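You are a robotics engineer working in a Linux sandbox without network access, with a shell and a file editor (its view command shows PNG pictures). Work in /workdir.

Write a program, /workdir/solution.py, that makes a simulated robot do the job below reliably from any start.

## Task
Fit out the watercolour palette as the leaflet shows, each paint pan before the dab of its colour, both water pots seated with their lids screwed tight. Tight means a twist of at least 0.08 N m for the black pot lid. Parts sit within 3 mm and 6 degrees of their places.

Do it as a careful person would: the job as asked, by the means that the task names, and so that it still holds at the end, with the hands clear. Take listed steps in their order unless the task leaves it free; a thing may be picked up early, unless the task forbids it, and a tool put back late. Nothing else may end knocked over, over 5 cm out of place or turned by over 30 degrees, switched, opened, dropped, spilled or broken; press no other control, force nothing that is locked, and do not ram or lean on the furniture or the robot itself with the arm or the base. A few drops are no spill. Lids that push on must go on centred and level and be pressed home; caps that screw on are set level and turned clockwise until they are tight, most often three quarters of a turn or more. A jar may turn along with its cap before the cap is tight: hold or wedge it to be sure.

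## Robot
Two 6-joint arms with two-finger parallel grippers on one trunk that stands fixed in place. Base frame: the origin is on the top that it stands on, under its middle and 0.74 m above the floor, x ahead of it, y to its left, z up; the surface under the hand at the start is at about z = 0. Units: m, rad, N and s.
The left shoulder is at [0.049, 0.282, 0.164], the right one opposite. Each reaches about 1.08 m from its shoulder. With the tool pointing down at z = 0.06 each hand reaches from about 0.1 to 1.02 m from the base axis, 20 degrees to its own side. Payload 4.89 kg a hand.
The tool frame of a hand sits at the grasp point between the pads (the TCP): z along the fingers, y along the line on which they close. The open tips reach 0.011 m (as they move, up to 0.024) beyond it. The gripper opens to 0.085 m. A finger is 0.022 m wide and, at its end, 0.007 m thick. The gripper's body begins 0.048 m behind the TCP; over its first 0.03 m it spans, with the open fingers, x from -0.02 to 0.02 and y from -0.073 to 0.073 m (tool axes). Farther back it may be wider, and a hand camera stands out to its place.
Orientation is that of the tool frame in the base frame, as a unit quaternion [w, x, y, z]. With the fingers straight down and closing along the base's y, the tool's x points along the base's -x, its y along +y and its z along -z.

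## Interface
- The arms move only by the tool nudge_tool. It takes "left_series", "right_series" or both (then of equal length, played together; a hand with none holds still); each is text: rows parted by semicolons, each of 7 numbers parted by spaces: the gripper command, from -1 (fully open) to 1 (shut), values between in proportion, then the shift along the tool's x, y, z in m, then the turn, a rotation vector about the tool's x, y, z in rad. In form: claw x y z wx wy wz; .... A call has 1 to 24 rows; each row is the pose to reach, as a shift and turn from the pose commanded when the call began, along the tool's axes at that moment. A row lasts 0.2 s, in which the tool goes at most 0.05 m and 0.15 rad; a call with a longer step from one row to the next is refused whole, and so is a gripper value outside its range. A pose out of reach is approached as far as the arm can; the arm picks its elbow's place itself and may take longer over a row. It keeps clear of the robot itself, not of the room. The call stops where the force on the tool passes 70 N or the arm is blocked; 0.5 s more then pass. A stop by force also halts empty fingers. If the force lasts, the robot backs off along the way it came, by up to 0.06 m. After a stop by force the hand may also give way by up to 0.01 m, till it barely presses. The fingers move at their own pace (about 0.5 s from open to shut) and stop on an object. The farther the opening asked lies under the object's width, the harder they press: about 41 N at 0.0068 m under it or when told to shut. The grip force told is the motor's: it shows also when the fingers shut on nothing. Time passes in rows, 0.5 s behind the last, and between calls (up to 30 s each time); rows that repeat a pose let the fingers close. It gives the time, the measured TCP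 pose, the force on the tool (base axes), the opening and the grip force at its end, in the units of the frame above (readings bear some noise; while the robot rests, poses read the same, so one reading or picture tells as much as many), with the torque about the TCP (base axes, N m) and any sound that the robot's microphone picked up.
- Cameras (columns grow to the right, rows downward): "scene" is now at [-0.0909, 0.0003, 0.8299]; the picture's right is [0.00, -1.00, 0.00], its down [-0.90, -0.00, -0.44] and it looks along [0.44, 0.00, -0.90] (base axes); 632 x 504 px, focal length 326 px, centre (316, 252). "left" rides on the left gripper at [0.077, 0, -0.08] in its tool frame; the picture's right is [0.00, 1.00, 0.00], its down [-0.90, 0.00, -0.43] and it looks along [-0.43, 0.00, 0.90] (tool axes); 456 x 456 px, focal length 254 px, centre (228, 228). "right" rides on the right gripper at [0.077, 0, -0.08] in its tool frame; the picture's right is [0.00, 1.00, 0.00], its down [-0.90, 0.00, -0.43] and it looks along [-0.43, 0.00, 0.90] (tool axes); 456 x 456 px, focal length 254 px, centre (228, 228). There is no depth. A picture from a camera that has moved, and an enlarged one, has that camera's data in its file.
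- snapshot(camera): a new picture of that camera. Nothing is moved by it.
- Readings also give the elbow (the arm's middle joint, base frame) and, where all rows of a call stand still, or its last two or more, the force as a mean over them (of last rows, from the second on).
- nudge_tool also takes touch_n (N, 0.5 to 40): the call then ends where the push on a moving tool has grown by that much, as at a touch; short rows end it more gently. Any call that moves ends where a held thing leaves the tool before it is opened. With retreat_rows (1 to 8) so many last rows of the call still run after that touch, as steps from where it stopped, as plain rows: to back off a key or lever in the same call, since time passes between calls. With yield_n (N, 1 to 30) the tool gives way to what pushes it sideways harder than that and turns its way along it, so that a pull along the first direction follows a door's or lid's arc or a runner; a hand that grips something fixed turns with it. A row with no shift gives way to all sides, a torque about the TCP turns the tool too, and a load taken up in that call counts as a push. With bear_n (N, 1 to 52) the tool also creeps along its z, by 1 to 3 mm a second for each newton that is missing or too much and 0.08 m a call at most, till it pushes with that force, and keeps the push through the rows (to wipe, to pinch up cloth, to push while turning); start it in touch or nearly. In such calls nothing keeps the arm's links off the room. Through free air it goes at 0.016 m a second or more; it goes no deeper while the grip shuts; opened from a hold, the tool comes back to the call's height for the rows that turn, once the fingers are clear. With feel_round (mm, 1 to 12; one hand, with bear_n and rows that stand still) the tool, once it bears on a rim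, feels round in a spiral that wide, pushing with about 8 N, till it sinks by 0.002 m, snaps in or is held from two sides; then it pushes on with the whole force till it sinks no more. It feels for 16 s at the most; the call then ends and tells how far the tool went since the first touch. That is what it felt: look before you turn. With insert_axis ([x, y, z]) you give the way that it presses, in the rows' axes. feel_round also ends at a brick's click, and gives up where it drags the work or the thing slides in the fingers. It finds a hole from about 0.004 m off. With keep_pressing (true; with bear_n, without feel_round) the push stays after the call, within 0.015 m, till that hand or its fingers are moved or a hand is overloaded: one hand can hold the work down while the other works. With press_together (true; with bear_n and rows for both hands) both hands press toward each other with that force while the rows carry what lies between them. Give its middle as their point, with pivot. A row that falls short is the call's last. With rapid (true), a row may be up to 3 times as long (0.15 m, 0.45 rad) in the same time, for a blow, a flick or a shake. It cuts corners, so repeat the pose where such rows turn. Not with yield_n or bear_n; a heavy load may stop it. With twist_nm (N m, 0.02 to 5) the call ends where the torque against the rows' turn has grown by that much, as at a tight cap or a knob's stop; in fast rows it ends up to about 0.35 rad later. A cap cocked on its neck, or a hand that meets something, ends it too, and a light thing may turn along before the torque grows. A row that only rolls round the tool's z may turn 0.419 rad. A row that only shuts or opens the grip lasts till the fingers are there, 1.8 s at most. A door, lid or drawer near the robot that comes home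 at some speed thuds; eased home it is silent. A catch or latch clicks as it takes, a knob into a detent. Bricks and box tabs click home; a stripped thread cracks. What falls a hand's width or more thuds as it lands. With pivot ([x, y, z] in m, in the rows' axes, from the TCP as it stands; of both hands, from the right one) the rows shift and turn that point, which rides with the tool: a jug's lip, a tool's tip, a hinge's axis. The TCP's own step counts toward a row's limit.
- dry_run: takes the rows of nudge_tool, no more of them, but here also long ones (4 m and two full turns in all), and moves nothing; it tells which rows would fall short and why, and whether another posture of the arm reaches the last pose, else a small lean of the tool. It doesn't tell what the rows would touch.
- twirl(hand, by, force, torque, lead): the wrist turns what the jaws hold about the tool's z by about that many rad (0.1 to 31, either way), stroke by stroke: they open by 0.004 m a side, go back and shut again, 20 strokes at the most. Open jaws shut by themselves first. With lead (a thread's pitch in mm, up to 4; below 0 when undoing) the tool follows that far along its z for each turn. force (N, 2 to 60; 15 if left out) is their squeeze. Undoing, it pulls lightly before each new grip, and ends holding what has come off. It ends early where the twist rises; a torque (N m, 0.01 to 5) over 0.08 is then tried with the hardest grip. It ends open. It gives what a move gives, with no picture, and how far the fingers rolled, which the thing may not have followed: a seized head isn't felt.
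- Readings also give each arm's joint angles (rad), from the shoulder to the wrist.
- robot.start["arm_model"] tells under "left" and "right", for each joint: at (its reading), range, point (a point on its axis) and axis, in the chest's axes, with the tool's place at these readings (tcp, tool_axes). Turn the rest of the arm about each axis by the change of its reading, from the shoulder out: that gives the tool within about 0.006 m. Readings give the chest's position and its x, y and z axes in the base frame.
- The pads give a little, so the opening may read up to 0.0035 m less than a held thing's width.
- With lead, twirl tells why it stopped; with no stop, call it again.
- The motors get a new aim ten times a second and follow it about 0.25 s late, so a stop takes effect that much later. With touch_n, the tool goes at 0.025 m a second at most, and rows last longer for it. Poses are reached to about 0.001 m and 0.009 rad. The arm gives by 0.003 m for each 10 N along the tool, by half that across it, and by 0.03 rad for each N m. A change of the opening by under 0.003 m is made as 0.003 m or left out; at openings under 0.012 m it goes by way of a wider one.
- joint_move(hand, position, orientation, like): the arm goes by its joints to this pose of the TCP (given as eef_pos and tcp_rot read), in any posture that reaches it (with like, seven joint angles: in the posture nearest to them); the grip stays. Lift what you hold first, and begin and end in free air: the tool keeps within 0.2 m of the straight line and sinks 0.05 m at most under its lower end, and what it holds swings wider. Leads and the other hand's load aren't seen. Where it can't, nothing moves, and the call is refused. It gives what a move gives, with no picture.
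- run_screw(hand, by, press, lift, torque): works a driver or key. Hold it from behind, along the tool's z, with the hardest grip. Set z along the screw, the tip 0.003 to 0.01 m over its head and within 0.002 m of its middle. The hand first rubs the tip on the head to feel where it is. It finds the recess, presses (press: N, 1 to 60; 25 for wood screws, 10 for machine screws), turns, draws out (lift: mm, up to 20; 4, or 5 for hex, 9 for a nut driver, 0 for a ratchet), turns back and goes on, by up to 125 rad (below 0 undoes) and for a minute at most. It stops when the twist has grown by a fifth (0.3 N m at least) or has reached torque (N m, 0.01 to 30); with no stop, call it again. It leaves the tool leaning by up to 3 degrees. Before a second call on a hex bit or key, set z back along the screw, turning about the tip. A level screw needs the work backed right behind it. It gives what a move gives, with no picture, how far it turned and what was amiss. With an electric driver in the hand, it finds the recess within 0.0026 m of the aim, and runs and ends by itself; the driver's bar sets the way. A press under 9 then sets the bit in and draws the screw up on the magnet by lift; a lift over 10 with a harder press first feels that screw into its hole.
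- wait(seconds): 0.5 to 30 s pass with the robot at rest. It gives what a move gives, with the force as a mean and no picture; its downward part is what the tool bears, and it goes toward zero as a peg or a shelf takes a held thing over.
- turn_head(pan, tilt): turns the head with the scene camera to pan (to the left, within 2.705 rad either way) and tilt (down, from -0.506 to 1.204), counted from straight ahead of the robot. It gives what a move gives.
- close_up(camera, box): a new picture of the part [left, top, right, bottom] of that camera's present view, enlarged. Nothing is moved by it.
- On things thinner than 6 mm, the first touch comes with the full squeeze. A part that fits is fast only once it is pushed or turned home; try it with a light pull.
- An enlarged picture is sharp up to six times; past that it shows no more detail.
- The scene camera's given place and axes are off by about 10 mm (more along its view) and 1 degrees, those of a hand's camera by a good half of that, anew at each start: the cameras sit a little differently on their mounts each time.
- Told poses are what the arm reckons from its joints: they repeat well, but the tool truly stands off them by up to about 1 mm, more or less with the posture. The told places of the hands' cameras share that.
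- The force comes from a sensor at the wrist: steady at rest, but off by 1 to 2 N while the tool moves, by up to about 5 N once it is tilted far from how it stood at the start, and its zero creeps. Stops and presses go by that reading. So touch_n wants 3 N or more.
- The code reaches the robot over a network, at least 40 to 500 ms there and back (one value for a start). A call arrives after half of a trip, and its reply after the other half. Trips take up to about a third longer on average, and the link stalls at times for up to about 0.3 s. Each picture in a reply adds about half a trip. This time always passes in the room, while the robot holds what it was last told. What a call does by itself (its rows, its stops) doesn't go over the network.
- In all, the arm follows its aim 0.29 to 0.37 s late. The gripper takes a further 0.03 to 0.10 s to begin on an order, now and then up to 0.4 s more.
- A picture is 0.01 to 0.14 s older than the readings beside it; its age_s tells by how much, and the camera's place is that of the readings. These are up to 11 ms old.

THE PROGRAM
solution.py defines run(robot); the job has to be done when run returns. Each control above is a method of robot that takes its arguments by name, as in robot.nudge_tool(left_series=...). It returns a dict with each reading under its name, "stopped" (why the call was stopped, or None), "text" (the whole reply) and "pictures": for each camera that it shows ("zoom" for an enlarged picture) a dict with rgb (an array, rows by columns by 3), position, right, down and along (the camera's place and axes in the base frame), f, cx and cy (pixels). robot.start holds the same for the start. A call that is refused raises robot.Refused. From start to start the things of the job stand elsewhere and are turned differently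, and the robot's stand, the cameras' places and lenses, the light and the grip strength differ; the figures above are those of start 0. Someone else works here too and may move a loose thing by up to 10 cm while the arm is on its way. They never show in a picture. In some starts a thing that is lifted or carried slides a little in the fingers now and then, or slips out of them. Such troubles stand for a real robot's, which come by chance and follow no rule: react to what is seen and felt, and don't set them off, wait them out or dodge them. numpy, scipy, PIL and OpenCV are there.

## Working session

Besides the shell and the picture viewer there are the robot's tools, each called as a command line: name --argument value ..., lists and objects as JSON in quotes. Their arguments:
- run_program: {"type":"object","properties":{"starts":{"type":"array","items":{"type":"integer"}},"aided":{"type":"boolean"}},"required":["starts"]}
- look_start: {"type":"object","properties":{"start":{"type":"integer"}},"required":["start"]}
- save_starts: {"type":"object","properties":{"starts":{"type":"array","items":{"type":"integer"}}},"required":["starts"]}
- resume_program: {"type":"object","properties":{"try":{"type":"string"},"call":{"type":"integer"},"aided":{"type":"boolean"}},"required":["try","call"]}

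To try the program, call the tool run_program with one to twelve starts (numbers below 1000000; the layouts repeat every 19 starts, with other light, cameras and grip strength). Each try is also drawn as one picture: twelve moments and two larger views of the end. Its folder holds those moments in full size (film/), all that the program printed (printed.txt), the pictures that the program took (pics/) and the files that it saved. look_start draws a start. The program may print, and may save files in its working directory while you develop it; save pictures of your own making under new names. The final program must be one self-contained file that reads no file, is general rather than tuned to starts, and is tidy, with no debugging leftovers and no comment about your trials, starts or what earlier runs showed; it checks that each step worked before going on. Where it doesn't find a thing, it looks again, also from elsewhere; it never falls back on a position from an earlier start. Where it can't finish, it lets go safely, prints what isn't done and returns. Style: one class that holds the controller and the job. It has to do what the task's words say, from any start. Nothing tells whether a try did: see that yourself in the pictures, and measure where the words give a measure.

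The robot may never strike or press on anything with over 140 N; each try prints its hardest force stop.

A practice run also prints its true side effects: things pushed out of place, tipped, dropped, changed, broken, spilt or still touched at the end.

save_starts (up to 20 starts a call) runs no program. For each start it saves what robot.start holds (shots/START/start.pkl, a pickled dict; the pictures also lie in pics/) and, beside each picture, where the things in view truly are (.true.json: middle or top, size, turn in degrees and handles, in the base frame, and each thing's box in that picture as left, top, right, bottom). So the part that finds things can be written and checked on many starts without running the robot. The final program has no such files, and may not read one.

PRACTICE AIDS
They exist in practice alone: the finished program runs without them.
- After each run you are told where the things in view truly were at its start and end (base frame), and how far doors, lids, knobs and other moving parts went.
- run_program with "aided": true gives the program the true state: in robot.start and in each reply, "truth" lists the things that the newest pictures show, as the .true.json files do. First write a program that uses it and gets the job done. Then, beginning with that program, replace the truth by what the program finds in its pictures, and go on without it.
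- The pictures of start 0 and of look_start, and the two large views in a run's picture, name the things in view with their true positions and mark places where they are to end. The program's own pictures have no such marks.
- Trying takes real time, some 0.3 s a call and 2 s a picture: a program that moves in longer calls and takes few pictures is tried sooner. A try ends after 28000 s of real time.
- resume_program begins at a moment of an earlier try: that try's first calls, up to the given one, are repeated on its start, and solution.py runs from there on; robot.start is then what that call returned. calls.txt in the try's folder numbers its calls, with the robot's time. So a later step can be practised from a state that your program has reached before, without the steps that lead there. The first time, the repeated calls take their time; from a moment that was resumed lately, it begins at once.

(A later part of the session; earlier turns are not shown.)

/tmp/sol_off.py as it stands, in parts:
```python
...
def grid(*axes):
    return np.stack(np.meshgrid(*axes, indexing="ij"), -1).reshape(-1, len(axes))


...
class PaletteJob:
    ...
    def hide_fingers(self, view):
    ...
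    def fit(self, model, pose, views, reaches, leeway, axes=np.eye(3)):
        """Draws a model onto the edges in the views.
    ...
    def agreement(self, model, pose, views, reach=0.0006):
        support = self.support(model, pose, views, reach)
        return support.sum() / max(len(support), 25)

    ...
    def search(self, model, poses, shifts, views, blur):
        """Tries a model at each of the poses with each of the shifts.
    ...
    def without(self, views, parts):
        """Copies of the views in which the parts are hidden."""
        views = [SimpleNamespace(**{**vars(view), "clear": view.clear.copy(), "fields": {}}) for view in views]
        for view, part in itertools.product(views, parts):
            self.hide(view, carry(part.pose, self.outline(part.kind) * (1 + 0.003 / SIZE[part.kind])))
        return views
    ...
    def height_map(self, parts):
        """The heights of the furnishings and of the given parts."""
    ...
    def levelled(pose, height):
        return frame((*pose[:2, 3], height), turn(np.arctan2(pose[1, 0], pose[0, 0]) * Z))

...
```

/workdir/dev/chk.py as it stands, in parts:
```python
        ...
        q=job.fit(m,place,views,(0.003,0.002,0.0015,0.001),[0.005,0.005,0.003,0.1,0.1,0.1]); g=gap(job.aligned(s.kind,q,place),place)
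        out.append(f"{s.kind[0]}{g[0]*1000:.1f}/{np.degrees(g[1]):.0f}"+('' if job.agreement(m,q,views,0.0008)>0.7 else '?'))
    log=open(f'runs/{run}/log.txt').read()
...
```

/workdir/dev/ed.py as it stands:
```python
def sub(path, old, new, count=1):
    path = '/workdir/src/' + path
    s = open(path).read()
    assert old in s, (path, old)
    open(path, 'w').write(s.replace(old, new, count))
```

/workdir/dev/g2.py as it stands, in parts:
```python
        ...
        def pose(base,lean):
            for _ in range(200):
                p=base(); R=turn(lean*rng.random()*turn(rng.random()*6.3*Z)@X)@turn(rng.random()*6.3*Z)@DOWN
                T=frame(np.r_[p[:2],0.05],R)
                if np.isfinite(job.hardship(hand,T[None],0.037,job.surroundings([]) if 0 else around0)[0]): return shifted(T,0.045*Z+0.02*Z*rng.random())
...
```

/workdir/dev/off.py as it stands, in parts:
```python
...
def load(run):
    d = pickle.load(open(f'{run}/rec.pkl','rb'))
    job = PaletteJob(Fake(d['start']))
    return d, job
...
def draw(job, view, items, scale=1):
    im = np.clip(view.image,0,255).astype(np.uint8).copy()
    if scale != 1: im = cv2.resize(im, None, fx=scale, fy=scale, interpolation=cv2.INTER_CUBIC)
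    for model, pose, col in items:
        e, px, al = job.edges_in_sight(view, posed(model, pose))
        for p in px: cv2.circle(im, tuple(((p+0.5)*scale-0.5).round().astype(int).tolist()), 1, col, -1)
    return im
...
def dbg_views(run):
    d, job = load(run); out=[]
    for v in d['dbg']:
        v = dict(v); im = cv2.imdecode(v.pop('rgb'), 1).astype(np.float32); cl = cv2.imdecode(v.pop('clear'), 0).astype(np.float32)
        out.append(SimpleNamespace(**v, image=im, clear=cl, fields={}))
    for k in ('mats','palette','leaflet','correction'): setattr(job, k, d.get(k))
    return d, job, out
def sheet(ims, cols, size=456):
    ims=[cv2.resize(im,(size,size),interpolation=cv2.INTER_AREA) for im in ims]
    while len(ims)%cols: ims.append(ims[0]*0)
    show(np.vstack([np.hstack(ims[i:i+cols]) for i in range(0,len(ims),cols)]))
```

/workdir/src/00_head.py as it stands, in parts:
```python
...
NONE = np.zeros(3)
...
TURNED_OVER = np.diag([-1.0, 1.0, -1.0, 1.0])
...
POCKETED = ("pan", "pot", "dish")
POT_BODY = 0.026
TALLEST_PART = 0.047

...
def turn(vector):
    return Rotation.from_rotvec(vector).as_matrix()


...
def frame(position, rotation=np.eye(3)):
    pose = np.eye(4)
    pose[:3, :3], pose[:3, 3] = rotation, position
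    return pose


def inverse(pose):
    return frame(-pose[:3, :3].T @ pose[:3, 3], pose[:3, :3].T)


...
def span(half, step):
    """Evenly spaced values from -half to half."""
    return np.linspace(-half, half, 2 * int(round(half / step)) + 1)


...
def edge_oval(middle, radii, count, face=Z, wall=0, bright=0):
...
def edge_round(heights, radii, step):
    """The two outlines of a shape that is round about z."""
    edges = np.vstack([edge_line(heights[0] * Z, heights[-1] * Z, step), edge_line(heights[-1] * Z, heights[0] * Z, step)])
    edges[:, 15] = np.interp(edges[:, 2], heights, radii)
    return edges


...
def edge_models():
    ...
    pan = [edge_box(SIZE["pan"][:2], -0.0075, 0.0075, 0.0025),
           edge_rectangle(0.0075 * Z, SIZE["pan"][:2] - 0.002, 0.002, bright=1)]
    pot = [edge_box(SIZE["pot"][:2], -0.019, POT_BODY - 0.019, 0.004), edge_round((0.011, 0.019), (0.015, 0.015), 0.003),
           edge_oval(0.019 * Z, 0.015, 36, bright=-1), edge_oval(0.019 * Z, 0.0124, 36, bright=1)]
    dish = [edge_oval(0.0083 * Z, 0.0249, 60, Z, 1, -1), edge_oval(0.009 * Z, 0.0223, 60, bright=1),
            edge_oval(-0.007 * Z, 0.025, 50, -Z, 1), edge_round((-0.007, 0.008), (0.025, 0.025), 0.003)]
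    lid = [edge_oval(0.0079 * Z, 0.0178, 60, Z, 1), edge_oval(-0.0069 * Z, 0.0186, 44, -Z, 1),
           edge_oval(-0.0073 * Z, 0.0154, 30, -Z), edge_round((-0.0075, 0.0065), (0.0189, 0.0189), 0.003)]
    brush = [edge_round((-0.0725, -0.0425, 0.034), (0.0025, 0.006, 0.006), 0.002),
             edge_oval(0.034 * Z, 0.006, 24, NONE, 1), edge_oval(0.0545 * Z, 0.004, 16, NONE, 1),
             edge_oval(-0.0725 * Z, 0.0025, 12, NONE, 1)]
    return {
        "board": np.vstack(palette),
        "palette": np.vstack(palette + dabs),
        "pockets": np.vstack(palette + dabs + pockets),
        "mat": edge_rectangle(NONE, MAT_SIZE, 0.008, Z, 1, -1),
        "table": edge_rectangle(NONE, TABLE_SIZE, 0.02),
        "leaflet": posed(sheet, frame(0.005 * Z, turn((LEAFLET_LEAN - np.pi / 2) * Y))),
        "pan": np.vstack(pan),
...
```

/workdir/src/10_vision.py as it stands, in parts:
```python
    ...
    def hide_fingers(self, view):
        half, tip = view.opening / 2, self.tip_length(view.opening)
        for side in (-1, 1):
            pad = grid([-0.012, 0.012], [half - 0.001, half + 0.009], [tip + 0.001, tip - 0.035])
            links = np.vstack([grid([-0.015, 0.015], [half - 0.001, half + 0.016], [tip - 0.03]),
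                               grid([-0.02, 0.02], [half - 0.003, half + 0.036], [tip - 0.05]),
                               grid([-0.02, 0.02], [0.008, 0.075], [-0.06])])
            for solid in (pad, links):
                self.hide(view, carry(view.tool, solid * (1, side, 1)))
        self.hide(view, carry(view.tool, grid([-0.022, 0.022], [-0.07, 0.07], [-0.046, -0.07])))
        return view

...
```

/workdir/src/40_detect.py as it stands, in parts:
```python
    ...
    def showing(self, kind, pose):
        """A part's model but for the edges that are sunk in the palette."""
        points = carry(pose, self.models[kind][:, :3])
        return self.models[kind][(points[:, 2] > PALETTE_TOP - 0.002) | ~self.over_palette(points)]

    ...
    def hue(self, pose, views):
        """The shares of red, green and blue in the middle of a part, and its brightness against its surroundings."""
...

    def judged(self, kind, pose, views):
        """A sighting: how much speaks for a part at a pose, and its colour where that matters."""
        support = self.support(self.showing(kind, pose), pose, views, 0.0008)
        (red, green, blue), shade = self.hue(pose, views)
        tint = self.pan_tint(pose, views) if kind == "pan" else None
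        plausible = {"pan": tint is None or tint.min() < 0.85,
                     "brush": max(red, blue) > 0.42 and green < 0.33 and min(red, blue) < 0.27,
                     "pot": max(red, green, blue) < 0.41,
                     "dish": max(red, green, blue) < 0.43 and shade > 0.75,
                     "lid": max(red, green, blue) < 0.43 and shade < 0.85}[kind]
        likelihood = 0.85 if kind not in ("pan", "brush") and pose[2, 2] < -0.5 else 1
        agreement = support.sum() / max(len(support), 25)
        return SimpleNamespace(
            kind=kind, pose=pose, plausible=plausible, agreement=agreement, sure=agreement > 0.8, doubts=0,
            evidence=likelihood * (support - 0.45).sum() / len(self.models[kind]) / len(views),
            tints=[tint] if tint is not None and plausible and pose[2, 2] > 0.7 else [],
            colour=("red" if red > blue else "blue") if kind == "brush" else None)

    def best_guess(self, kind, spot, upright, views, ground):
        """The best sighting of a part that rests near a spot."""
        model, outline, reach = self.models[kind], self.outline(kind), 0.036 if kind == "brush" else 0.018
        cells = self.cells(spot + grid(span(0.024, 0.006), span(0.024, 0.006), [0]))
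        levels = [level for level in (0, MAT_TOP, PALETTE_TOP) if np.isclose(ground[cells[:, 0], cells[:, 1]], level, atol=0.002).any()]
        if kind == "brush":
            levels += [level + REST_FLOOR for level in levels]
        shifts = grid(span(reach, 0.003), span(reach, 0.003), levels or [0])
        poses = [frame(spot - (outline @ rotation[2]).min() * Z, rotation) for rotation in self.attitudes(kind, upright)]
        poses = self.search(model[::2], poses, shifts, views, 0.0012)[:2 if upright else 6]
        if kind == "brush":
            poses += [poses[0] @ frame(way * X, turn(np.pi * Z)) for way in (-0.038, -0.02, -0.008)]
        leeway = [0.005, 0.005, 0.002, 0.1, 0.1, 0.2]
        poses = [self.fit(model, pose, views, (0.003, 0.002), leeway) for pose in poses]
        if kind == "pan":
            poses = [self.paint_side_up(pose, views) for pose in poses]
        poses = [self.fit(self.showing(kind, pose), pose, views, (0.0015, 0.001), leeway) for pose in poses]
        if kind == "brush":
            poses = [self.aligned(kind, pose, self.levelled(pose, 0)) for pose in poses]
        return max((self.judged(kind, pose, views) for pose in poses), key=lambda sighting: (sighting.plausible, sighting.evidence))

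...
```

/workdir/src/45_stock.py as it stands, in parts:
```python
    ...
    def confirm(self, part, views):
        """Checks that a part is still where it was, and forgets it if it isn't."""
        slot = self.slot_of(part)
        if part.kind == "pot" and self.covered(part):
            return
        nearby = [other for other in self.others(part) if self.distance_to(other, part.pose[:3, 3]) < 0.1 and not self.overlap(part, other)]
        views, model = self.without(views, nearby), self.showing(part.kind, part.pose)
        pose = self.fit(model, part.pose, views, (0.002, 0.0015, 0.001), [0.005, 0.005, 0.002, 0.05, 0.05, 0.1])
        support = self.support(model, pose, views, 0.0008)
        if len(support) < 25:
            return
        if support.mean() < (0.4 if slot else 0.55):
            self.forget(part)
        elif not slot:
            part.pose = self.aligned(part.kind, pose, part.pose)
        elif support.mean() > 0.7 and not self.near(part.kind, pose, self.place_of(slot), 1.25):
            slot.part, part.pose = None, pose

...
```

```bash
cd /workdir; export OMP_NUM_THREADS=1 OPENBLAS_NUM_THREADS=1; cat > /tmp/e.py <<'E'
exec(open('/workdir/dev/ed.py').read())
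sub('40_detect.py','''    def judged(self, kind, pose, views):
        """A sighting: how much speaks for a part at a pose, and its colour where that matters."""
        support = self.support(self.showing(kind, pose), pose, views, 0.0008)
''','''    def borne_out(self, kind, pose, views):
        """The support for a part at a pose. A brush looks much the same end for end, so its ferrule must differ from its handle."""
        support = self.support(self.showing(kind, pose), pose, views, 0.0008)
        if kind == "brush":
            handle, ferrule = (self.hue(pose @ frame(along * X), views)[0] for along in (0, FERRULE))
            if np.linalg.norm(handle - ferrule) < 0.09:
                return 0 * support
        return support

    def judged(self, kind, pose, views):
        """A sighting: how much speaks for a part at a pose, and its colour where that matters."""
        support = self.borne_out(kind, pose, views)
''')
sub('45_stock.py','''        support = self.support(model, pose, views, 0.0008)
        if len(support) < 25:''','''        support = self.borne_out(part.kind, pose, views)
        if len(support) < 25:''')
sub('00_head.py','''POT_BODY = 0.026
''','''POT_BODY, FERRULE = 0.026, 0.044
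''')
E
python /tmp/e.py
cat > dev/b4.py <<'E'
# re-detect the brushes in the first mat survey and the last palette survey of runs
exec(open('/workdir/dev/off.py').read())
for run in sys.argv[1:]:
    d,job,vs=dbg_views(run); st=[v for v in vs if v.tag=='stock']; out=[]
    for views in (st[:3],st[-3:]):
        ground=job.height_map([])
        others=[SimpleNamespace(kind=k,pose=p) for k,p in views[0].items if k!='brush']
        rest=job.without(views,others)
        for k,p in views[0].items:
            if k!='brush': continue
            o=[]
            for off in (-0.03,0.0,0.035):
                s=job.best_guess('brush',(p@frame(off*X))[:3,3]*(1,1,0),True,rest,ground)
                q=inverse(p)@s.pose
                o.append(f"{q[0,3]*1000:.1f}{'R' if q[0,0]<0 else ''}/{s.agreement:.2f}")
            out.append(' '.join(o))
    print(run[5:],' | '.join(out))
E
time python dev/b4.py runs/018_start12 runs/019_start107 runs/025_start11[0-3]
```

```text
018_start12 -8.5R/0.71 -8.5R/0.97 -6.7R/0.57 | -0.1/0.94 -0.1/0.94 20.0/0.63 | -17.4R/0.96 -17.4R/0.96 0.9/0.95 | -17.4R/0.96 -17.4R/0.96 0.9/0.95
019_start107 -27.0R/0.57 -27.6R/0.70 -6.0R/0.54 | -7.0R/0.80 -6.9R/0.74 -7.8R/0.69 | -0.5/0.94 -0.5/0.94 -0.6/0.94 | -0.6/0.94 -0.5/0.94 -0.6/0.94
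025_start110 0.0/0.95 0.0/0.95 0.0/0.95 | -0.0/0.91 0.0/0.90 0.0/0.90 | 10.6/0.73 -0.3/0.95 20.9/0.73 | -0.3/0.95 -4.2/0.79 -0.3/0.95
025_start111 0.0/0.94 0.0/0.94 0.0/0.94 | -0.0/0.91 0.0/0.91 0.1/0.90 | 0.0/0.95 0.0/0.95 -0.7/0.96 | 0.0/0.95 0.0/0.95 -0.7/0.96
025_start112 0.0/0.95 -0.0/0.95 -0.0/0.95 | -0.0/0.91 -0.0/0.91 0.0/0.91 | -0.7/0.95 -0.5/0.95 0.2/0.93 | -0.4/0.61 -0.7/0.95 0.2/0.93
025_start113 -0.2/0.64 -0.0/0.95 -0.0/0.95 | 0.1/0.67 0.0/0.92 0.0/0.92 | -0.9/0.89 -0.9/0.89 -1.3/0.93 | -1.9/0.80 -0.9/0.89 -0.9/0.90
real	1m31.436s
user	1m31.430s
sys	0m2.462s
```

```bash
cd /workdir; export OMP_NUM_THREADS=1 OPENBLAS_NUM_THREADS=1; cat > /tmp/e.py <<'E'
exec(open('/workdir/dev/ed.py').read())
sub('40_detect.py','''        if kind == "brush":
            poses += [poses[0] @ frame(way * X, turn(np.pi * Z)) for way in (-0.038, -0.02, -0.008)]
        leeway = [0.005, 0.005, 0.002, 0.1, 0.1, 0.2]
        poses = [self.fit(model, pose, views, (0.003, 0.002), leeway) for pose in poses]
        if kind == "pan":
''','''        leeway = [0.005, 0.005, 0.002, 0.1, 0.1, 0.2]
        poses = [self.fit(model, pose, views, (0.003, 0.002), leeway) for pose in poses]
        if kind == "brush":
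            line = max(poses, key=lambda pose: self.agreement(model, pose, views, 0.001))
            poses += self.search(model, [line, line @ TURNED_OVER], np.outer(span(0.06, 0.001), line[:3, 0]), views, 0.0007)
        if kind == "pan":
''')
sub('00_head.py','''    brush = [edge_round((-0.0725, -0.0425, 0.034), (0.0025, 0.006, 0.006), 0.002),
             edge_oval(0.034 * Z, 0.006, 24, NONE, 1), edge_oval(0.0545 * Z, 0.004, 16, NONE, 1),
             edge_oval(-0.0725 * Z, 0.0025, 12, NONE, 1)]''','''    brush = [edge_round((-0.0725, -0.0425, 0.034), (0.0025, 0.006, 0.006), 0.002),
             edge_oval(0.034 * Z, 0.006, 40, NONE, 1), edge_oval(0.0545 * Z, 0.0031, 20, NONE, 1),
             edge_oval(-0.0725 * Z, 0.0025, 16, NONE, 1)]''')
E
python /tmp/e.py
(python dev/b4.py runs/018_start12 runs/019_start107 runs/025_start11[0-3] &  python dev/b4.py runs/025_start11[4-9]; wait)
```

```text
018_start12 -8.4R/0.73 -8.5R/0.97 -9.4R/0.55 | -0.1/0.95 -0.1/0.95 -0.2/0.92 | -17.4R/0.96 -17.4R/0.96 0.9/0.96 | -17.4R/0.96 -17.4R/0.96 0.9/0.96
019_start107 -8.0R/0.87 -8.0R/0.71 -4.5R/0.51 | -7.0R/0.80 -7.1R/0.73 -7.2R/0.92 | -0.7/0.94 -6.2R/0.95 -0.7/0.94 | -6.2R/0.95 -6.2R/0.95 -0.7/0.94
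025_start110 0.0/0.95 0.1/0.95 0.1/0.95 | -0.0/0.93 0.0/0.93 -0.0/0.93 | -0.5/0.69 -0.4/0.96 20.9/0.70 | -0.3/0.96 -0.4/0.95 -0.4/0.95
025_start111 0.0/0.95 0.0/0.95 0.0/0.95 | 0.1/0.94 0.0/0.94 0.1/0.94 | -0.1/0.95 -0.1/0.95 -0.6/0.97 | -0.0/0.95 -0.1/0.95 -0.6/0.97
025_start112 0.1/0.94 0.1/0.94 0.1/0.94 | -0.0/0.93 -0.0/0.92 -0.0/0.92 | -1.1/0.70 -0.7/0.95 -0.8/0.94 | -39.9R/0.62 -0.7/0.95 0.1/0.93
025_start113 -38.4R/0.54 0.0/0.93 0.0/0.94 | -38.2R/0.58 -0.0/0.93 -0.0/0.93 | -1.0/0.90 -1.0/0.90 -1.3/0.93 | -1.9/0.77 -1.0/0.90 -1.0/0.90
025_start114 0.1/0.94 0.1/0.94 0.1/0.94 | -0.0/0.93 -0.0/0.93 -0.0/0.93 | 0.3/0.94 0.2/0.94 1.1/0.95 | 0.3/0.94 0.3/0.94 0.3/0.94
025_start115 0.1/0.99 0.1/0.96 -0.0/0.77 | -0.0/0.95 -0.2/0.74 -1.5/0.58 | -1.1/0.95 -1.1/0.95 -1.1/0.95 | -1.1/0.95 -1.1/0.95 -1.1/0.95
025_start116 0.1/0.97 0.1/0.97 0.1/0.97 | -0.0/0.96 -0.0/0.95 -0.0/0.95 | 0.1/0.97 -0.2/0.95 0.1/0.97 | -0.2/0.95 -0.2/0.95 0.1/0.53
025_start117 0.1/0.96 0.1/0.96 0.1/0.96 | -0.1/0.94 -0.1/0.94 -0.1/0.94 | -0.4/0.94 -0.4/0.93 -0.7/0.95 | -0.4/0.94 -0.4/0.94 -0.4/0.94
025_start118 0.1/0.96 0.1/0.96 0.1/0.93 | -0.1/0.94 -0.1/0.94 -0.1/0.94 | 0.9/0.93 0.9/0.93 0.9/0.93 | 0.9/0.93 0.8/0.93 -0.1/0.71
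025_start119 0.1/0.95 0.1/0.95 -0.1/0.71 | -0.2/0.69 -0.0/0.95 -2.5/0.63 | 0.1/0.96 0.0/0.95 -0.6/0.62 | -0.7/0.55 0.0/0.95 -0.2/0.78
```

```bash
cd /workdir; export OMP_NUM_THREADS=1 OPENBLAS_NUM_THREADS=1; cat > /tmp/t.py <<'E'
exec(open('/workdir/dev/off.py').read())
d,job,vs=dbg_views('runs/019_start107'); views=[v for v in vs if v.tag=='stock'][:3]
ground=job.height_map([]); others=[SimpleNamespace(kind=k,pose=p) for k,p in views[0].items if k!='brush']; rest=job.without(views,others)
items=[]
for k,p in views[0].items:
    if k=='brush':
        print(p[:3,3],p[:3,0])
        for off,c in ((-0.03,(255,255,0)),(0,(0,255,0)),(0.035,(0,255,255))):
            s=job.best_guess('brush',(p@frame(off*X))[:3,3]*(1,1,0),True,rest,ground); print('  ',s.pose[:3,3],s.pose[:3,0],s.agreement)
            if off==0: items.append((job.models['brush'],s.pose,c))
sheet([draw(job,v,items) for v in views],3,640)
E
python /tmp/t.py
```

```text
[ 0.238  -0.3109  0.0224] [ 0.0343  0.9994 -0.0076]
   [ 0.2379 -0.3189  0.0227] [-0.0394 -0.9991  0.0143] 0.8669102
   [ 0.2377 -0.3189  0.023 ] [-0.0574 -0.9981  0.0224] 0.7100393
   [ 0.2387 -0.3156  0.0139] [-0.0195 -0.9997 -0.0146] 0.5094349
[ 0.2874 -0.3285  0.0223] [ 0.0316  0.9995 -0.0067]
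   [ 0.2873 -0.3355  0.0228] [-0.051  -0.9987 -0.0017] 0.80207384
   [ 0.2869 -0.3357  0.0222] [-0.0541 -0.9979  0.0363] 0.7295241
   [ 0.2873 -0.3357  0.0225] [-0.0211 -0.9996  0.0213] 0.9182213
```

View /tmp/v.png

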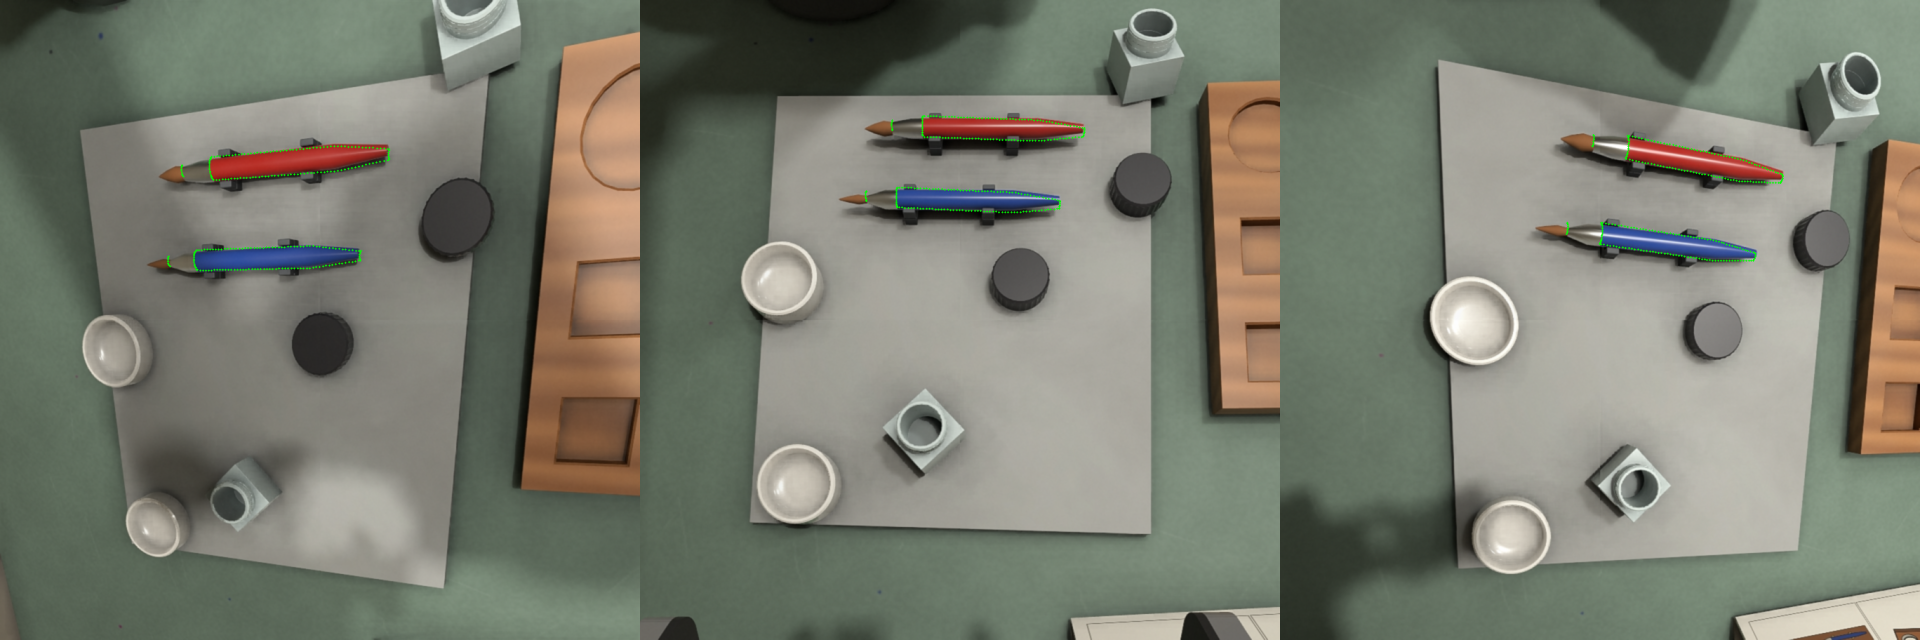

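```bash
cd /workdir; export OMP_NUM_THREADS=1 OPENBLAS_NUM_THREADS=1; cat > /tmp/e.py <<'E'
exec(open('/workdir/dev/ed.py').read())
sub('40_detect.py','''        leeway = [0.005, 0.005, 0.002, 0.1, 0.1, 0.2]
        poses = [self.fit(model, pose, views, (0.003, 0.002), leeway) for pose in poses]
        if kind == "brush":
            line = max(poses, key=lambda pose: self.agreement(model, pose, views, 0.001))
            poses += self.search(model, [line, line @ TURNED_OVER], np.outer(span(0.06, 0.001), line[:3, 0]), views, 0.0007)
        if kind == "pan":
''','''        if kind == "brush":
            shifts = grid(span(0.05, 0.0015), span(0.003, 0.001), [0]) @ self.levelled(poses[0], 0)[:3, :3].T
            for end in (poses[0], poses[0] @ TURNED_OVER):
                yawed = [frame(end[:3, 3], turn(yaw * Z) @ end[:3, :3]) for yaw in span(0.06, 0.02)]
                poses.append(self.search(model, yawed, shifts, views, 0.0008)[0])
        leeway = [0.005, 0.005, 0.002, 0.1, 0.1, 0.2]
        poses = [self.fit(model, pose, views, (0.003, 0.002), leeway) for pose in poses]
        if kind == "pan":
''')
E
python /tmp/e.py; grep -n -A4 "def levelled" src/*.py
(python dev/b4.py runs/018_start12 runs/019_start107 runs/025_start11[0-3] &  python dev/b4.py runs/025_start11[4-9]; wait)
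```

```text
src/30_setup.py:36:    def levelled(pose, height):
src/30_setup.py-37-        return frame((*pose[:2, 3], height), turn(np.arctan2(pose[1, 0], pose[0, 0]) * Z))
src/30_setup.py-38-
src/30_setup.py-39-    def look_from(self, hand, eye, target):
src/30_setup.py-40-        """The tool pose that has the camera at the eye and the target clear of the fingers."""
018_start12 -8.6R/0.97 -8.5R/0.97 -9.2R/0.69 | -0.1/0.95 -0.1/0.95 -0.1/0.95 | 0.9/0.96 -17.4R/0.96 0.9/0.96 | 0.9/0.96 -17.4R/0.96 0.9/0.96
019_start107 -8.1R/0.97 -8.1R/0.97 -8.9R/0.63 | -7.1R/0.94 -7.1R/0.94 30.9/0.59 | -0.7/0.94 -6.2R/0.95 -0.7/0.94 | -6.2R/0.95 -6.2R/0.95 -0.7/0.94
025_start110 0.0/0.95 0.1/0.95 0.1/0.95 | -0.0/0.93 0.0/0.93 -0.0/0.93 | -4.0/0.74 -0.4/0.96 1.7R/0.00 | -0.3/0.96 -0.4/0.96 -0.3/0.96
025_start111 0.0/0.95 0.0/0.95 0.0/0.95 | 0.0/0.94 0.0/0.94 0.0/0.94 | -0.1/0.95 -0.1/0.95 -0.6/0.97 | -0.0/0.95 -0.1/0.95 -0.6/0.97
025_start112 0.1/0.94 0.1/0.94 0.1/0.94 | -0.0/0.93 -0.0/0.92 -0.0/0.93 | -4.7/0.74 -0.8/0.94 -0.8/0.94 | 0.1/0.92 0.1/0.92 0.1/0.93
025_start113 -38.6R/0.55 0.0/0.93 0.0/0.94 | -38.1R/0.59 -0.0/0.93 -0.0/0.93 | -1.0/0.90 -1.0/0.90 -1.3/0.93 | -1.9/0.77 -1.0/0.90 -1.0/0.90
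025_start114 0.1/0.94 0.1/0.94 0.1/0.94 | -0.0/0.93 -0.0/0.93 -0.0/0.93 | 0.3/0.94 0.2/0.94 1.1/0.95 | 0.3/0.94 0.3/0.94 0.3/0.94
025_start115 0.1/0.99 0.1/0.99 0.1/0.99 | -0.0/0.95 -0.0/0.95 0.4/0.66 | -1.1/0.95 -1.1/0.95 -1.1/0.95 | -1.1/0.95 -1.1/0.95 -1.1/0.95
025_start116 0.1/0.97 0.1/0.97 0.1/0.97 | -0.0/0.96 -0.0/0.95 -0.0/0.95 | 0.1/0.97 -0.2/0.95 0.1/0.97 | -0.2/0.95 -0.2/0.95 -45.9R/0.64
025_start117 0.1/0.96 0.1/0.96 0.1/0.96 | -0.1/0.94 -0.1/0.94 -0.1/0.94 | -0.4/0.94 -0.4/0.94 -0.7/0.95 | -0.4/0.94 -0.4/0.94 -0.4/0.94
025_start118 0.1/0.96 0.1/0.96 0.1/0.96 | -0.1/0.94 -0.1/0.94 -0.1/0.94 | 0.9/0.93 0.8/0.93 0.9/0.93 | 0.9/0.93 0.8/0.93 0.1/0.95
025_start119 0.1/0.95 0.1/0.95 0.1/0.95 | 2.3/0.70 -0.0/0.95 2.4/0.71 | 2.6/0.73 0.0/0.96 -3.5/0.75 | -43.2R/0.52 0.0/0.95 -0.2/0.78
```

```bash
cd /workdir; export OMP_NUM_THREADS=1 OPENBLAS_NUM_THREADS=1; ls -la /tmp/b0.pkl; time python dev/b1.py
```

```text
-rw-r--r-- 1 agent agent 20814027 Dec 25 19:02 /tmp/b0.pkl
016_start13 667 True [-0.  -0.3  0.5 -3.6] [ 0.2 -0.4  0.8 -4.5] 0.8
017_start8 721 True [-1.3 -0.1  1.1  1. ] [-0.3 -0.2  0.4 -1.1] 0.83
018_start0 601 True [-1.6 -0.8  1.   1.4] [-0.6 -0.7 -0.6  0.6] 0.84
018_start0 623 True [-1.1 -0.9 -0.   0.5] [  0.4  -0.5   7.6 -14.3] 0.86
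018_start12 707 True [-0.  -0.1  0.6 -3.5] [-0.2 -0.3  8.4  1.4] 0.53
018_start12 734 True [-0.  -0.3  9.7  4.5] [-0.2  0.1  0.4 -0.4] 0.6
018_start12 755 True [-0.   0.   1.4 -6.6] [-0.3 -0.4 -0.6 -2.4] 0.62
018_start17 660 True [ 0.   0.5  2.2 -3.3] [-0.5  0.5  0.7 -0.3] 0.92
019_start102 590 True [-0.   0.5  1.6 -3.3] [-0.6  0.4  2.5 -4.1] 0.79
019_start102 611 True [-0.   0.7  1.6 -3.1] [-0.1  0.8  0.2 -0.4] 0.89
019_start103 663 True [-0.   0.   1.2 -3.5] [ 0.1  0.1  2.2 -5.2] 0.79
019_start106 566 True [-1.3  0.3  2.5  0.9] [-0.8  0.3  0.8  1.6] 0.86
025_start110 672 True [ 0.  -0.1  0.6 -3. ] [ 0.4 -0.1  1.2 -3. ] 0.74
025_start111 583 True [-1.3  0.4  1.6  0.9] [0.8 0.2 7.1 6.6] 0.85
median [-0.   0.1  0.   0. ] mad [0.  0.4 1.1 0.9] sd [0.3 0.4 1.5 1.6]
real	0m10.864s
user	0m10.247s
sys	0m0.232s
```

View /tmp/v.png

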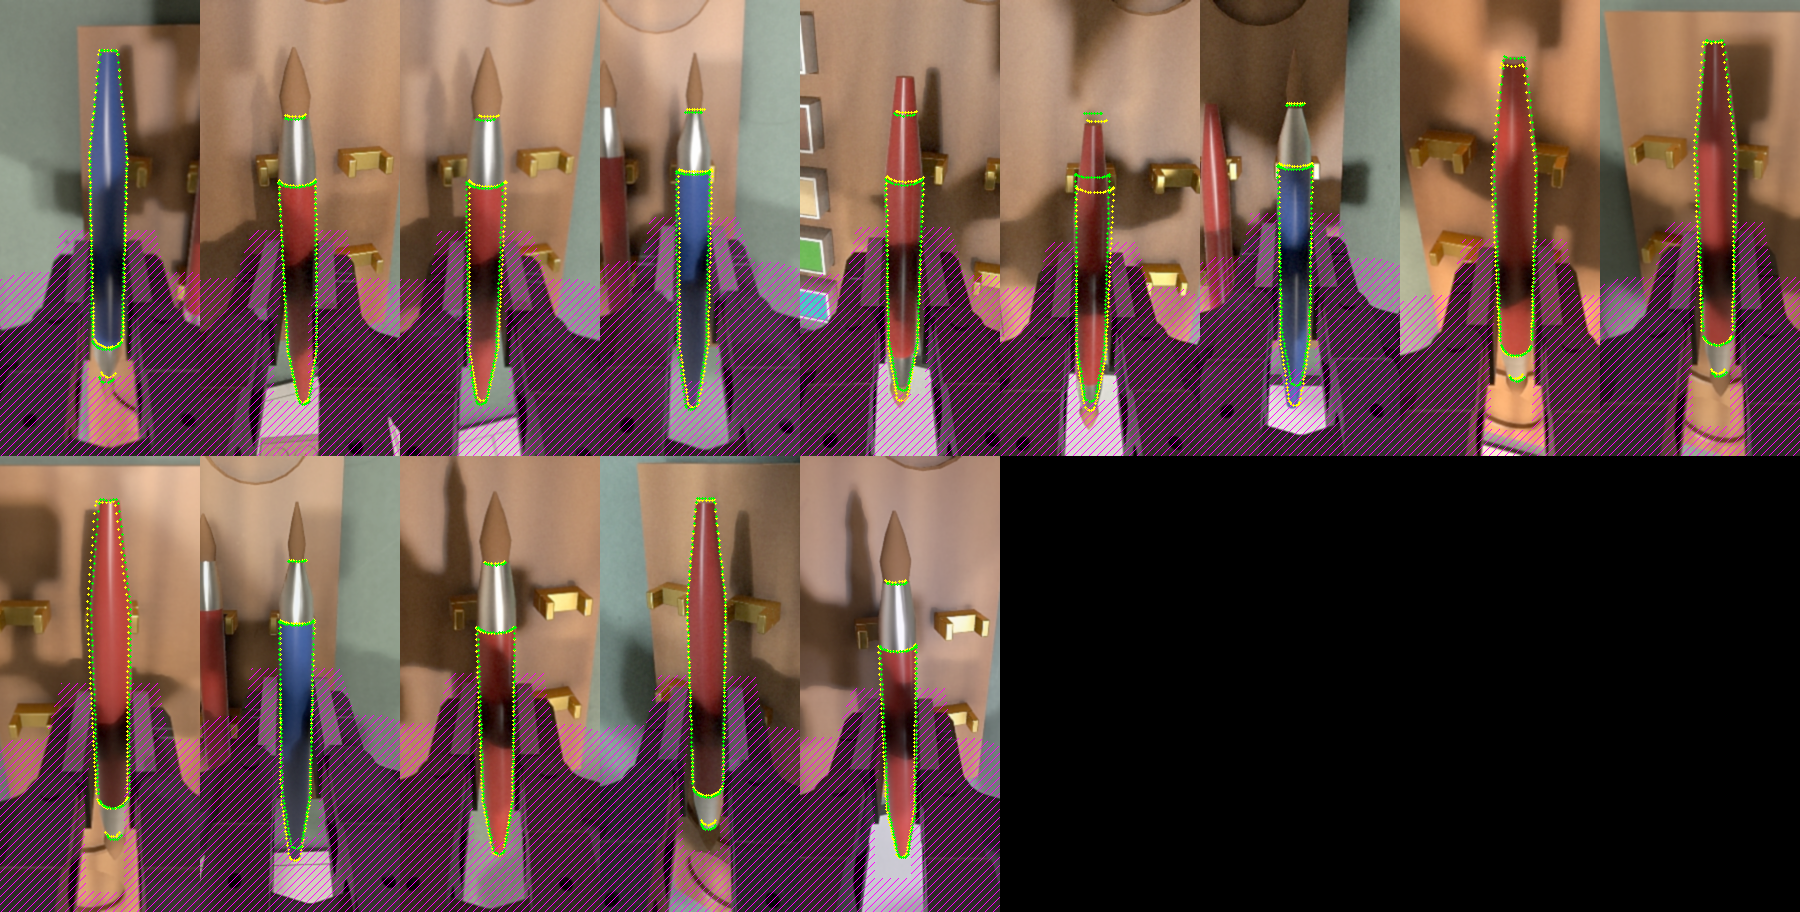

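```bash
cd /workdir; export OMP_NUM_THREADS=1 OPENBLAS_NUM_THREADS=1; python - <<'E'
import pickle
c=pickle.load(open('/tmp/b0.pkl','rb')); c=[x for x in c if not (x['run'].endswith('018_start12') and x['call']<750) and not (x['run'].endswith('019_start107') and x['call']<735)]; print(len(c)); pickle.dump(c,open('/tmp/b0.pkl','wb'))
E
python dev/b1.py | tail -1; sed -i 's/\[-0.07, 0.07\], \[-0.046, -0.07\]/[-0.07, 0.07], [-0.055, -0.07]/' src/10_vision.py; python dev/b1.py
```

```text
80
median [-0.   0.1 -0.   0. ] mad [0.  0.4 1.1 0.9] sd [0.3 0.4 1.1 1.4]
018_start0 601 True [-1.6 -0.8  1.   1.4] [-0.6 -0.7 -0.6  0.6] 0.84
018_start17 660 True [ 0.   0.5  2.2 -3.3] [-0.5  0.5  0.7 -0.3] 0.92
019_start102 590 True [-0.   0.5  1.6 -3.3] [-0.6  0.4  2.5 -4.1] 0.79
019_start102 611 True [-0.   0.7  1.6 -3.1] [-0.1  0.8  0.2 -0.4] 0.89
025_start110 672 True [ 0.  -0.1  0.6 -3. ] [ 0.4 -0.1  1.2 -3. ] 0.74
025_start111 583 True [-1.3  0.4  1.6  0.9] [0.8 0.2 7.1 6.6] 0.85
median [-0.   0.1 -0.5  0. ] mad [0.  0.4 1.  0.7] sd [0.2 0.4 1.1 1. ]
```

View /tmp/v.png

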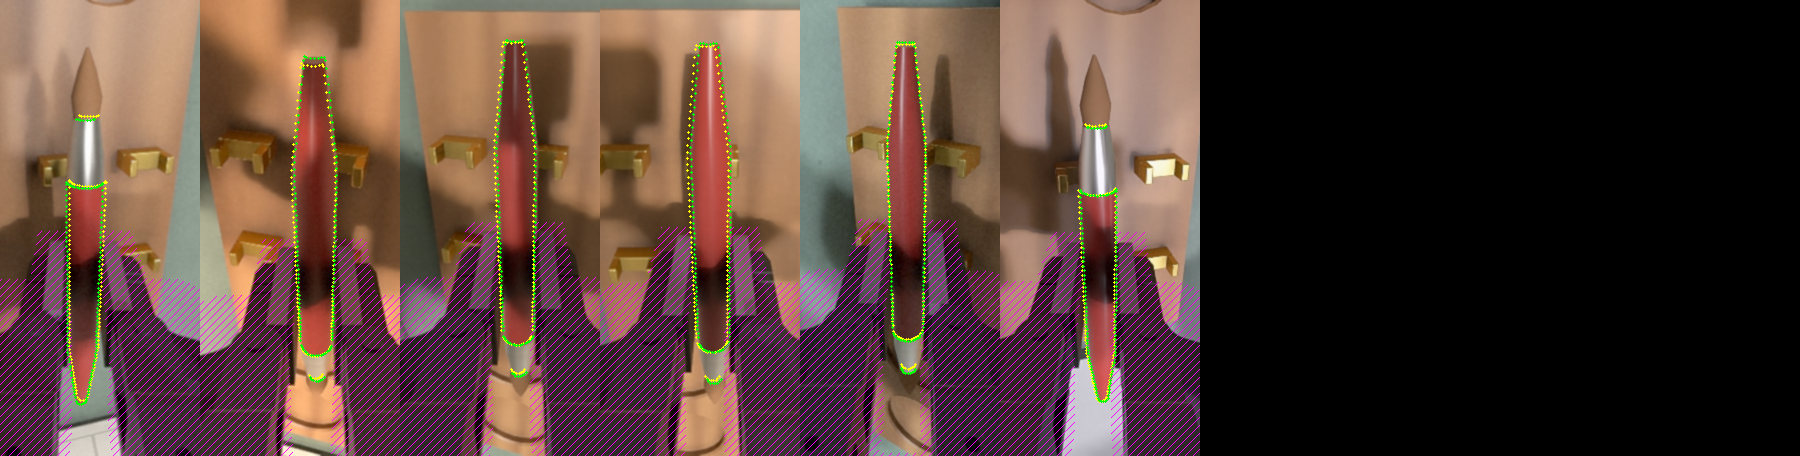

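```bash
cd /workdir; export OMP_NUM_THREADS=1 OPENBLAS_NUM_THREADS=1; cat > /tmp/t.py <<'E'
exec(open('/workdir/dev/off.py').read())
d,job,vs=dbg_views('runs/025_start112'); ims=[]
P=[v for v in vs if v.tag=='palette']; P=sorted(P,key=lambda v:v.opening); P=[P[int(i)] for i in np.linspace(0,len(P)-1,7)]+[v for v in vs if v.tag=='cal'][:1]
for v in P:
    v.clear[:]=1; job.hide_fingers(v); im=draw(job,v,[]); im[(v.clear<0.5)&((np.indices(v.clear.shape).sum(0)%8)==0)] = (255,0,255); ims.append(im)
sheet(ims,4,456)
E
python /tmp/t.py
python - <<'E'
s=open('/workdir/dev/chk.py').read()
s=s.replace("""+('' if job.agreement(m,q,views,0.0008)>0.7 else '?'))""","""+('' if job.agreement(m,q,views,0.0008)>0.8 else '?')+('' if job.borne_out(s.kind,q,views).any() else ' REVERSED'))""")
open('/workdir/dev/chk.py','w').write(s)
E
(python dev/chk.py runs/016_* runs/017_* runs/018_* > /tmp/c1 & python dev/chk.py runs/019_* runs/025_* > /tmp/c2; wait); cut -c1-150 /tmp/c1 /tmp/c2
```

```text
016_start13 pans 1.8 tilt 0 pal 6 l1.2/1 l1.5/1 b0.8/1 b0.8/0 d0.6/0 d0.7/0 maxtries 5 {'FEEL': 8, 'go': 3, 'palette': 1, 'STOP': 10}
016_start15 pans 1.8 tilt 0 pal 5 l0.5/1 l0.1/2 b1.1/0 b0.7/0 d1.1/0 d1.2/0 maxtries 6 {'FEEL': 2, 'go': 3, 'STOP': 3}
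016_start3 pans 1.1 tilt 0 pal 9 l0.6/1 l0.8/1 b0.8/0 b0.2/0 d0.7/0 d0.7/0 maxtries 5 {'FEEL': 10, 'go': 1, 'palette': 1, 'STOP': 11}
016_start5 pans 1.1 tilt 0 pal 1 l0.3/1 l0.3/1 b1.3/0 b0.4/0 d1.1/0 d1.1/0 maxtries 5 {'FEEL': 6, 'go': 3, 'STOP': 9}
017_start1 pans 1.1 tilt 0 pal 1 l0.3/1 l0.5/2 b0.5/0 b1.0/0 d1.3/0 d1.4/0 maxtries 4 {'FEEL': 1, 'press': 1, 'holds': 3, 'go': 3, 'STOP': 2}
017_start2 pans 1.2 tilt 0 pal 51 l0.4/1 l0.4/1 b0.7/1 b0.6/0 d1.3/1 d1.3/1 maxtries 4 {'palette': 1}
017_start4 pans 1.0 tilt 0 pal 1 l1.0/1 l0.8/2 b1.3/0 b0.9/0 d0.7/0 d1.1/0 maxtries 3 {'FEEL': 2, 'holds': 1, 'go': 1}
017_start6 pans 1.7 tilt 0 pal 0 l1.2/1 l0.7/2 b0.9/0 b1.4/0 d0.1/0 d0.5/0 maxtries 4 {'holds': 1, 'go': 1}
017_start7 pans 1.2 tilt 0 pal 5 l0.3/0 l0.4/3 b1.7/0 b2.4/0 d1.4/0 d1.0/0 maxtries 8 {'FEEL': 7, 'again': 1}
017_start8 pans 1.5 tilt 0 pal 0 l0.8/1 l1.0/1 b0.5/0 b1.3/1 d1.0/0 d0.9/0 maxtries 7 {'again': 2, 'go': 1}
018_start0 pans 1.7 tilt 0 pal 1 l0.2/1 l0.3/1 b0.5/0 b2.0/1 d1.4/0 d1.4/0 maxtries 4 {'FEEL': 1, 'go': 1}
018_start10 pans 1.1 tilt 0 pal 3 l1.5/1 l1.7/1 b1.4/0 b1.2/0 d1.0/0 d1.0/0 maxtries 4 {'FEEL': 4, 'go': 1}
018_start11 pans 0.9 tilt 0 pal 1 l0.3/2 l0.4/1 b0.5/0 b0.4/0 d1.4/0 d1.5/0 maxtries 4 {'FEEL': 4, 'holds': 1}
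018_start12 pans 1.1 tilt 0 pal 1 l0.8/1 l0.2/2 b0.4/0 REVERSED b0.9/0 d0.7/0 d0.7/0 maxtries 7 {'FEEL': 1, 'press': 1, 'again': 1}
018_start14 pans 1.1 tilt 0 pal 1 l0.2/1 l0.4/1 b0.8/0 b0.3/1 d0.9/0 d1.2/0 maxtries 4 {'FEEL': 3, 'go': 1}
018_start16 pans 1.1 tilt 0 pal 4 l1.1/1 l1.5/1 b1.1/0 b1.2/0 d0.6/0 d0.7/0 maxtries 4 {'FEEL': 2, 'go': 2}
018_start17 pans 1.1 tilt 0 pal 1 l0.5/1 l1.1/0 b1.1/0 b1.0/0 d1.0/0 d1.2/0 maxtries 4 {'FEEL': 1, 'holds': 1, 'again': 1, 'go': 4, 'STOP': 1}
018_start18 pans 1.2 tilt 0 pal 1 l0.2/1 l0.7/1 b1.2/0 b1.2/1 d0.7/0 d0.7/0 maxtries 24 {'FEEL': 1, 'go': 23}
018_start9 pans 1.8 tilt 0 pal 1 l0.6/1 l0.9/1 b1.2/1 b1.0/0 d0.7/0 d0.9/0 maxtries 4 {'FEEL': 3, 'holds': 2, 'go': 1, 'STOP': 1}
019_start100 pans 1.2 tilt 0 pal 0 l0.7/1 l0.4/1 b1.0/0 b1.1/0 d1.2/0 d1.4/0 maxtries 3 {'FEEL': 2}
019_start101 pans 1.5 tilt 0 pal 0 l0.7/2 l0.5/1 b1.4/0 b1.2/0 d0.8/0 d0.9/0 maxtries 3 {'FEEL': 3, 'again': 1, 'go': 4}
019_start102 pans 1.2 tilt 0 pal 2 l0.3/1 l0.5/0 b0.8/0 b1.0/0 d1.6/0 d1.6/0 maxtries 3 {'FEEL': 1}
019_start103 pans 0.8 tilt 0 pal 1 l0.2/1 l0.4/1 b0.6/0 b1.6/0 d1.1/0 d1.2/0 maxtries 4 {'FEEL': 2}
019_start104 pans 1.4 tilt 0 pal 0 l0.4/1 l0.6/1 b0.7/1 b0.8/0 d1.3/0 d1.1/0 maxtries 4 {'go': 1}
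019_start105 pans 1.5 tilt 0 pal 0 l0.9/0 l1.2/1 b1.0/0 b0.8/1 d1.1/0 d1.2/0 maxtries 3 {'FEEL': 2, 'go': 1}
019_start106 pans 1.0 tilt 0 pal 2 l0.7/1 l0.1/1 b0.8/0 b0.7/0 d1.0/0 d0.8/0 maxtries 3 {'FEEL': 2}
019_start107 pans 1.5 tilt 0 pal 1 l1.2/2 l0.8/2 b1.4/0 REVERSED b0.9/1 d0.9/0 d1.0/0 maxtries 5 {'FEEL': 2, 'holds': 1, 'again': 1}
019_start108 pans 1.1 tilt 0 pal 1 l0.9/1 l1.8/2? b0.7/0 b1.2/0 d0.9/0 d0.9/0 maxtries 24 {'FEEL': 20, 'press': 19, 'holds': 1, 'again': 1}
019_start109 pans 1.5 tilt 0 pal 1 l0.6/1 l0.7/1 b0.8/0 b0.9/0 d0.8/0 d0.6/0 maxtries 4 {'FEEL': 2, 'go': 1}
025_start110 pans 1.5 tilt 0 pal 2 l0.2/1 l0.9/1 b1.1/0 b0.6/0 d1.1/0 d0.9/0 maxtries 6 {'FEEL': 1, 'again': 1, 'go': 6}
025_start111 pans 1.5 tilt 0 pal 1 l0.6/1 l1.2/1 b1.1/0 b0.8/0 d0.9/0 d1.0/0 maxtries 5 {'FEEL': 1, 'go': 1}
025_start112 pans 1.1 tilt 0 pal 0 l0.4/2 l1.2/1 b0.9/0 b0.7/0 d0.9/0 d1.0/0 maxtries 3 {}
025_start113 pans 1.1 tilt 0 pal 0 l0.5/1 l0.2/1 b1.5/0 b1.1/0 d1.4/0 d1.3/0 maxtries 2 {'FEEL': 1, 'go': 1, 'held': 1}
025_start114 pans 1.6 tilt 0 pal 0 l0.4/1 l0.5/1 b1.2/0 b0.6/0 d1.1/0 d1.2/0 maxtries 4 {'FEEL': 2, 'holds': 1, 'go': 3, 'STOP': 1}
025_start115 pans 0.5 tilt 0 pal 0 l1.1/1 l0.6/1 b1.1/0 b1.2/1 d1.1/0 d1.0/0 maxtries 4 {'FEEL': 1, 'holds': 1}
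025_start116 pans 1.2 tilt 0 pal 1 l0.6/1 l0.1/2 b0.2/0 b0.3/0 d1.0/1 d1.1/1 maxtries 4 {'FEEL': 1}
025_start117 pans 1.4 tilt 0 pal 1 l0.5/1 l0.8/1 b0.8/0 b0.5/0 d0.9/0 d1.0/0 maxtries 6 {'FEEL': 1, 'press': 1, 'again': 2, 'go': 1}
025_start118 pans 1.1 tilt 0 pal 5 l0.8/1 l0.2/2 b0.5/1 b1.0/0 d1.1/0 d0.9/0 maxtries 4 {'FEEL': 7}
025_start119 pans 1.2 tilt 0 pal 1 l0.7/2 l0.4/1 b0.5/0 b0.5/1 d0.7/0 d0.8/0 maxtries 3 {'FEEL': 2}Traceback (most recent call last):
  File "/tmp/t.py", line 5, in <module>
    v.clear[:]=1; job.hide_fingers(v); im=draw(job,v,[]); im[(v.clear<0.5)&((np.indices(v.clear.shape).sum(0)%8)==0)] = (255,0,255); ims.append(im)
                  ~~~~~~~~~~~~~~~~^^^
  File "/tmp/sol_off.py", line 325, in hide_fingers
    half, tip = view.opening / 2, self.tip_length(view.opening)
                ^^^^^^^^^^^^
AttributeError: 'types.SimpleNamespace' object has no attribute 'opening'
```

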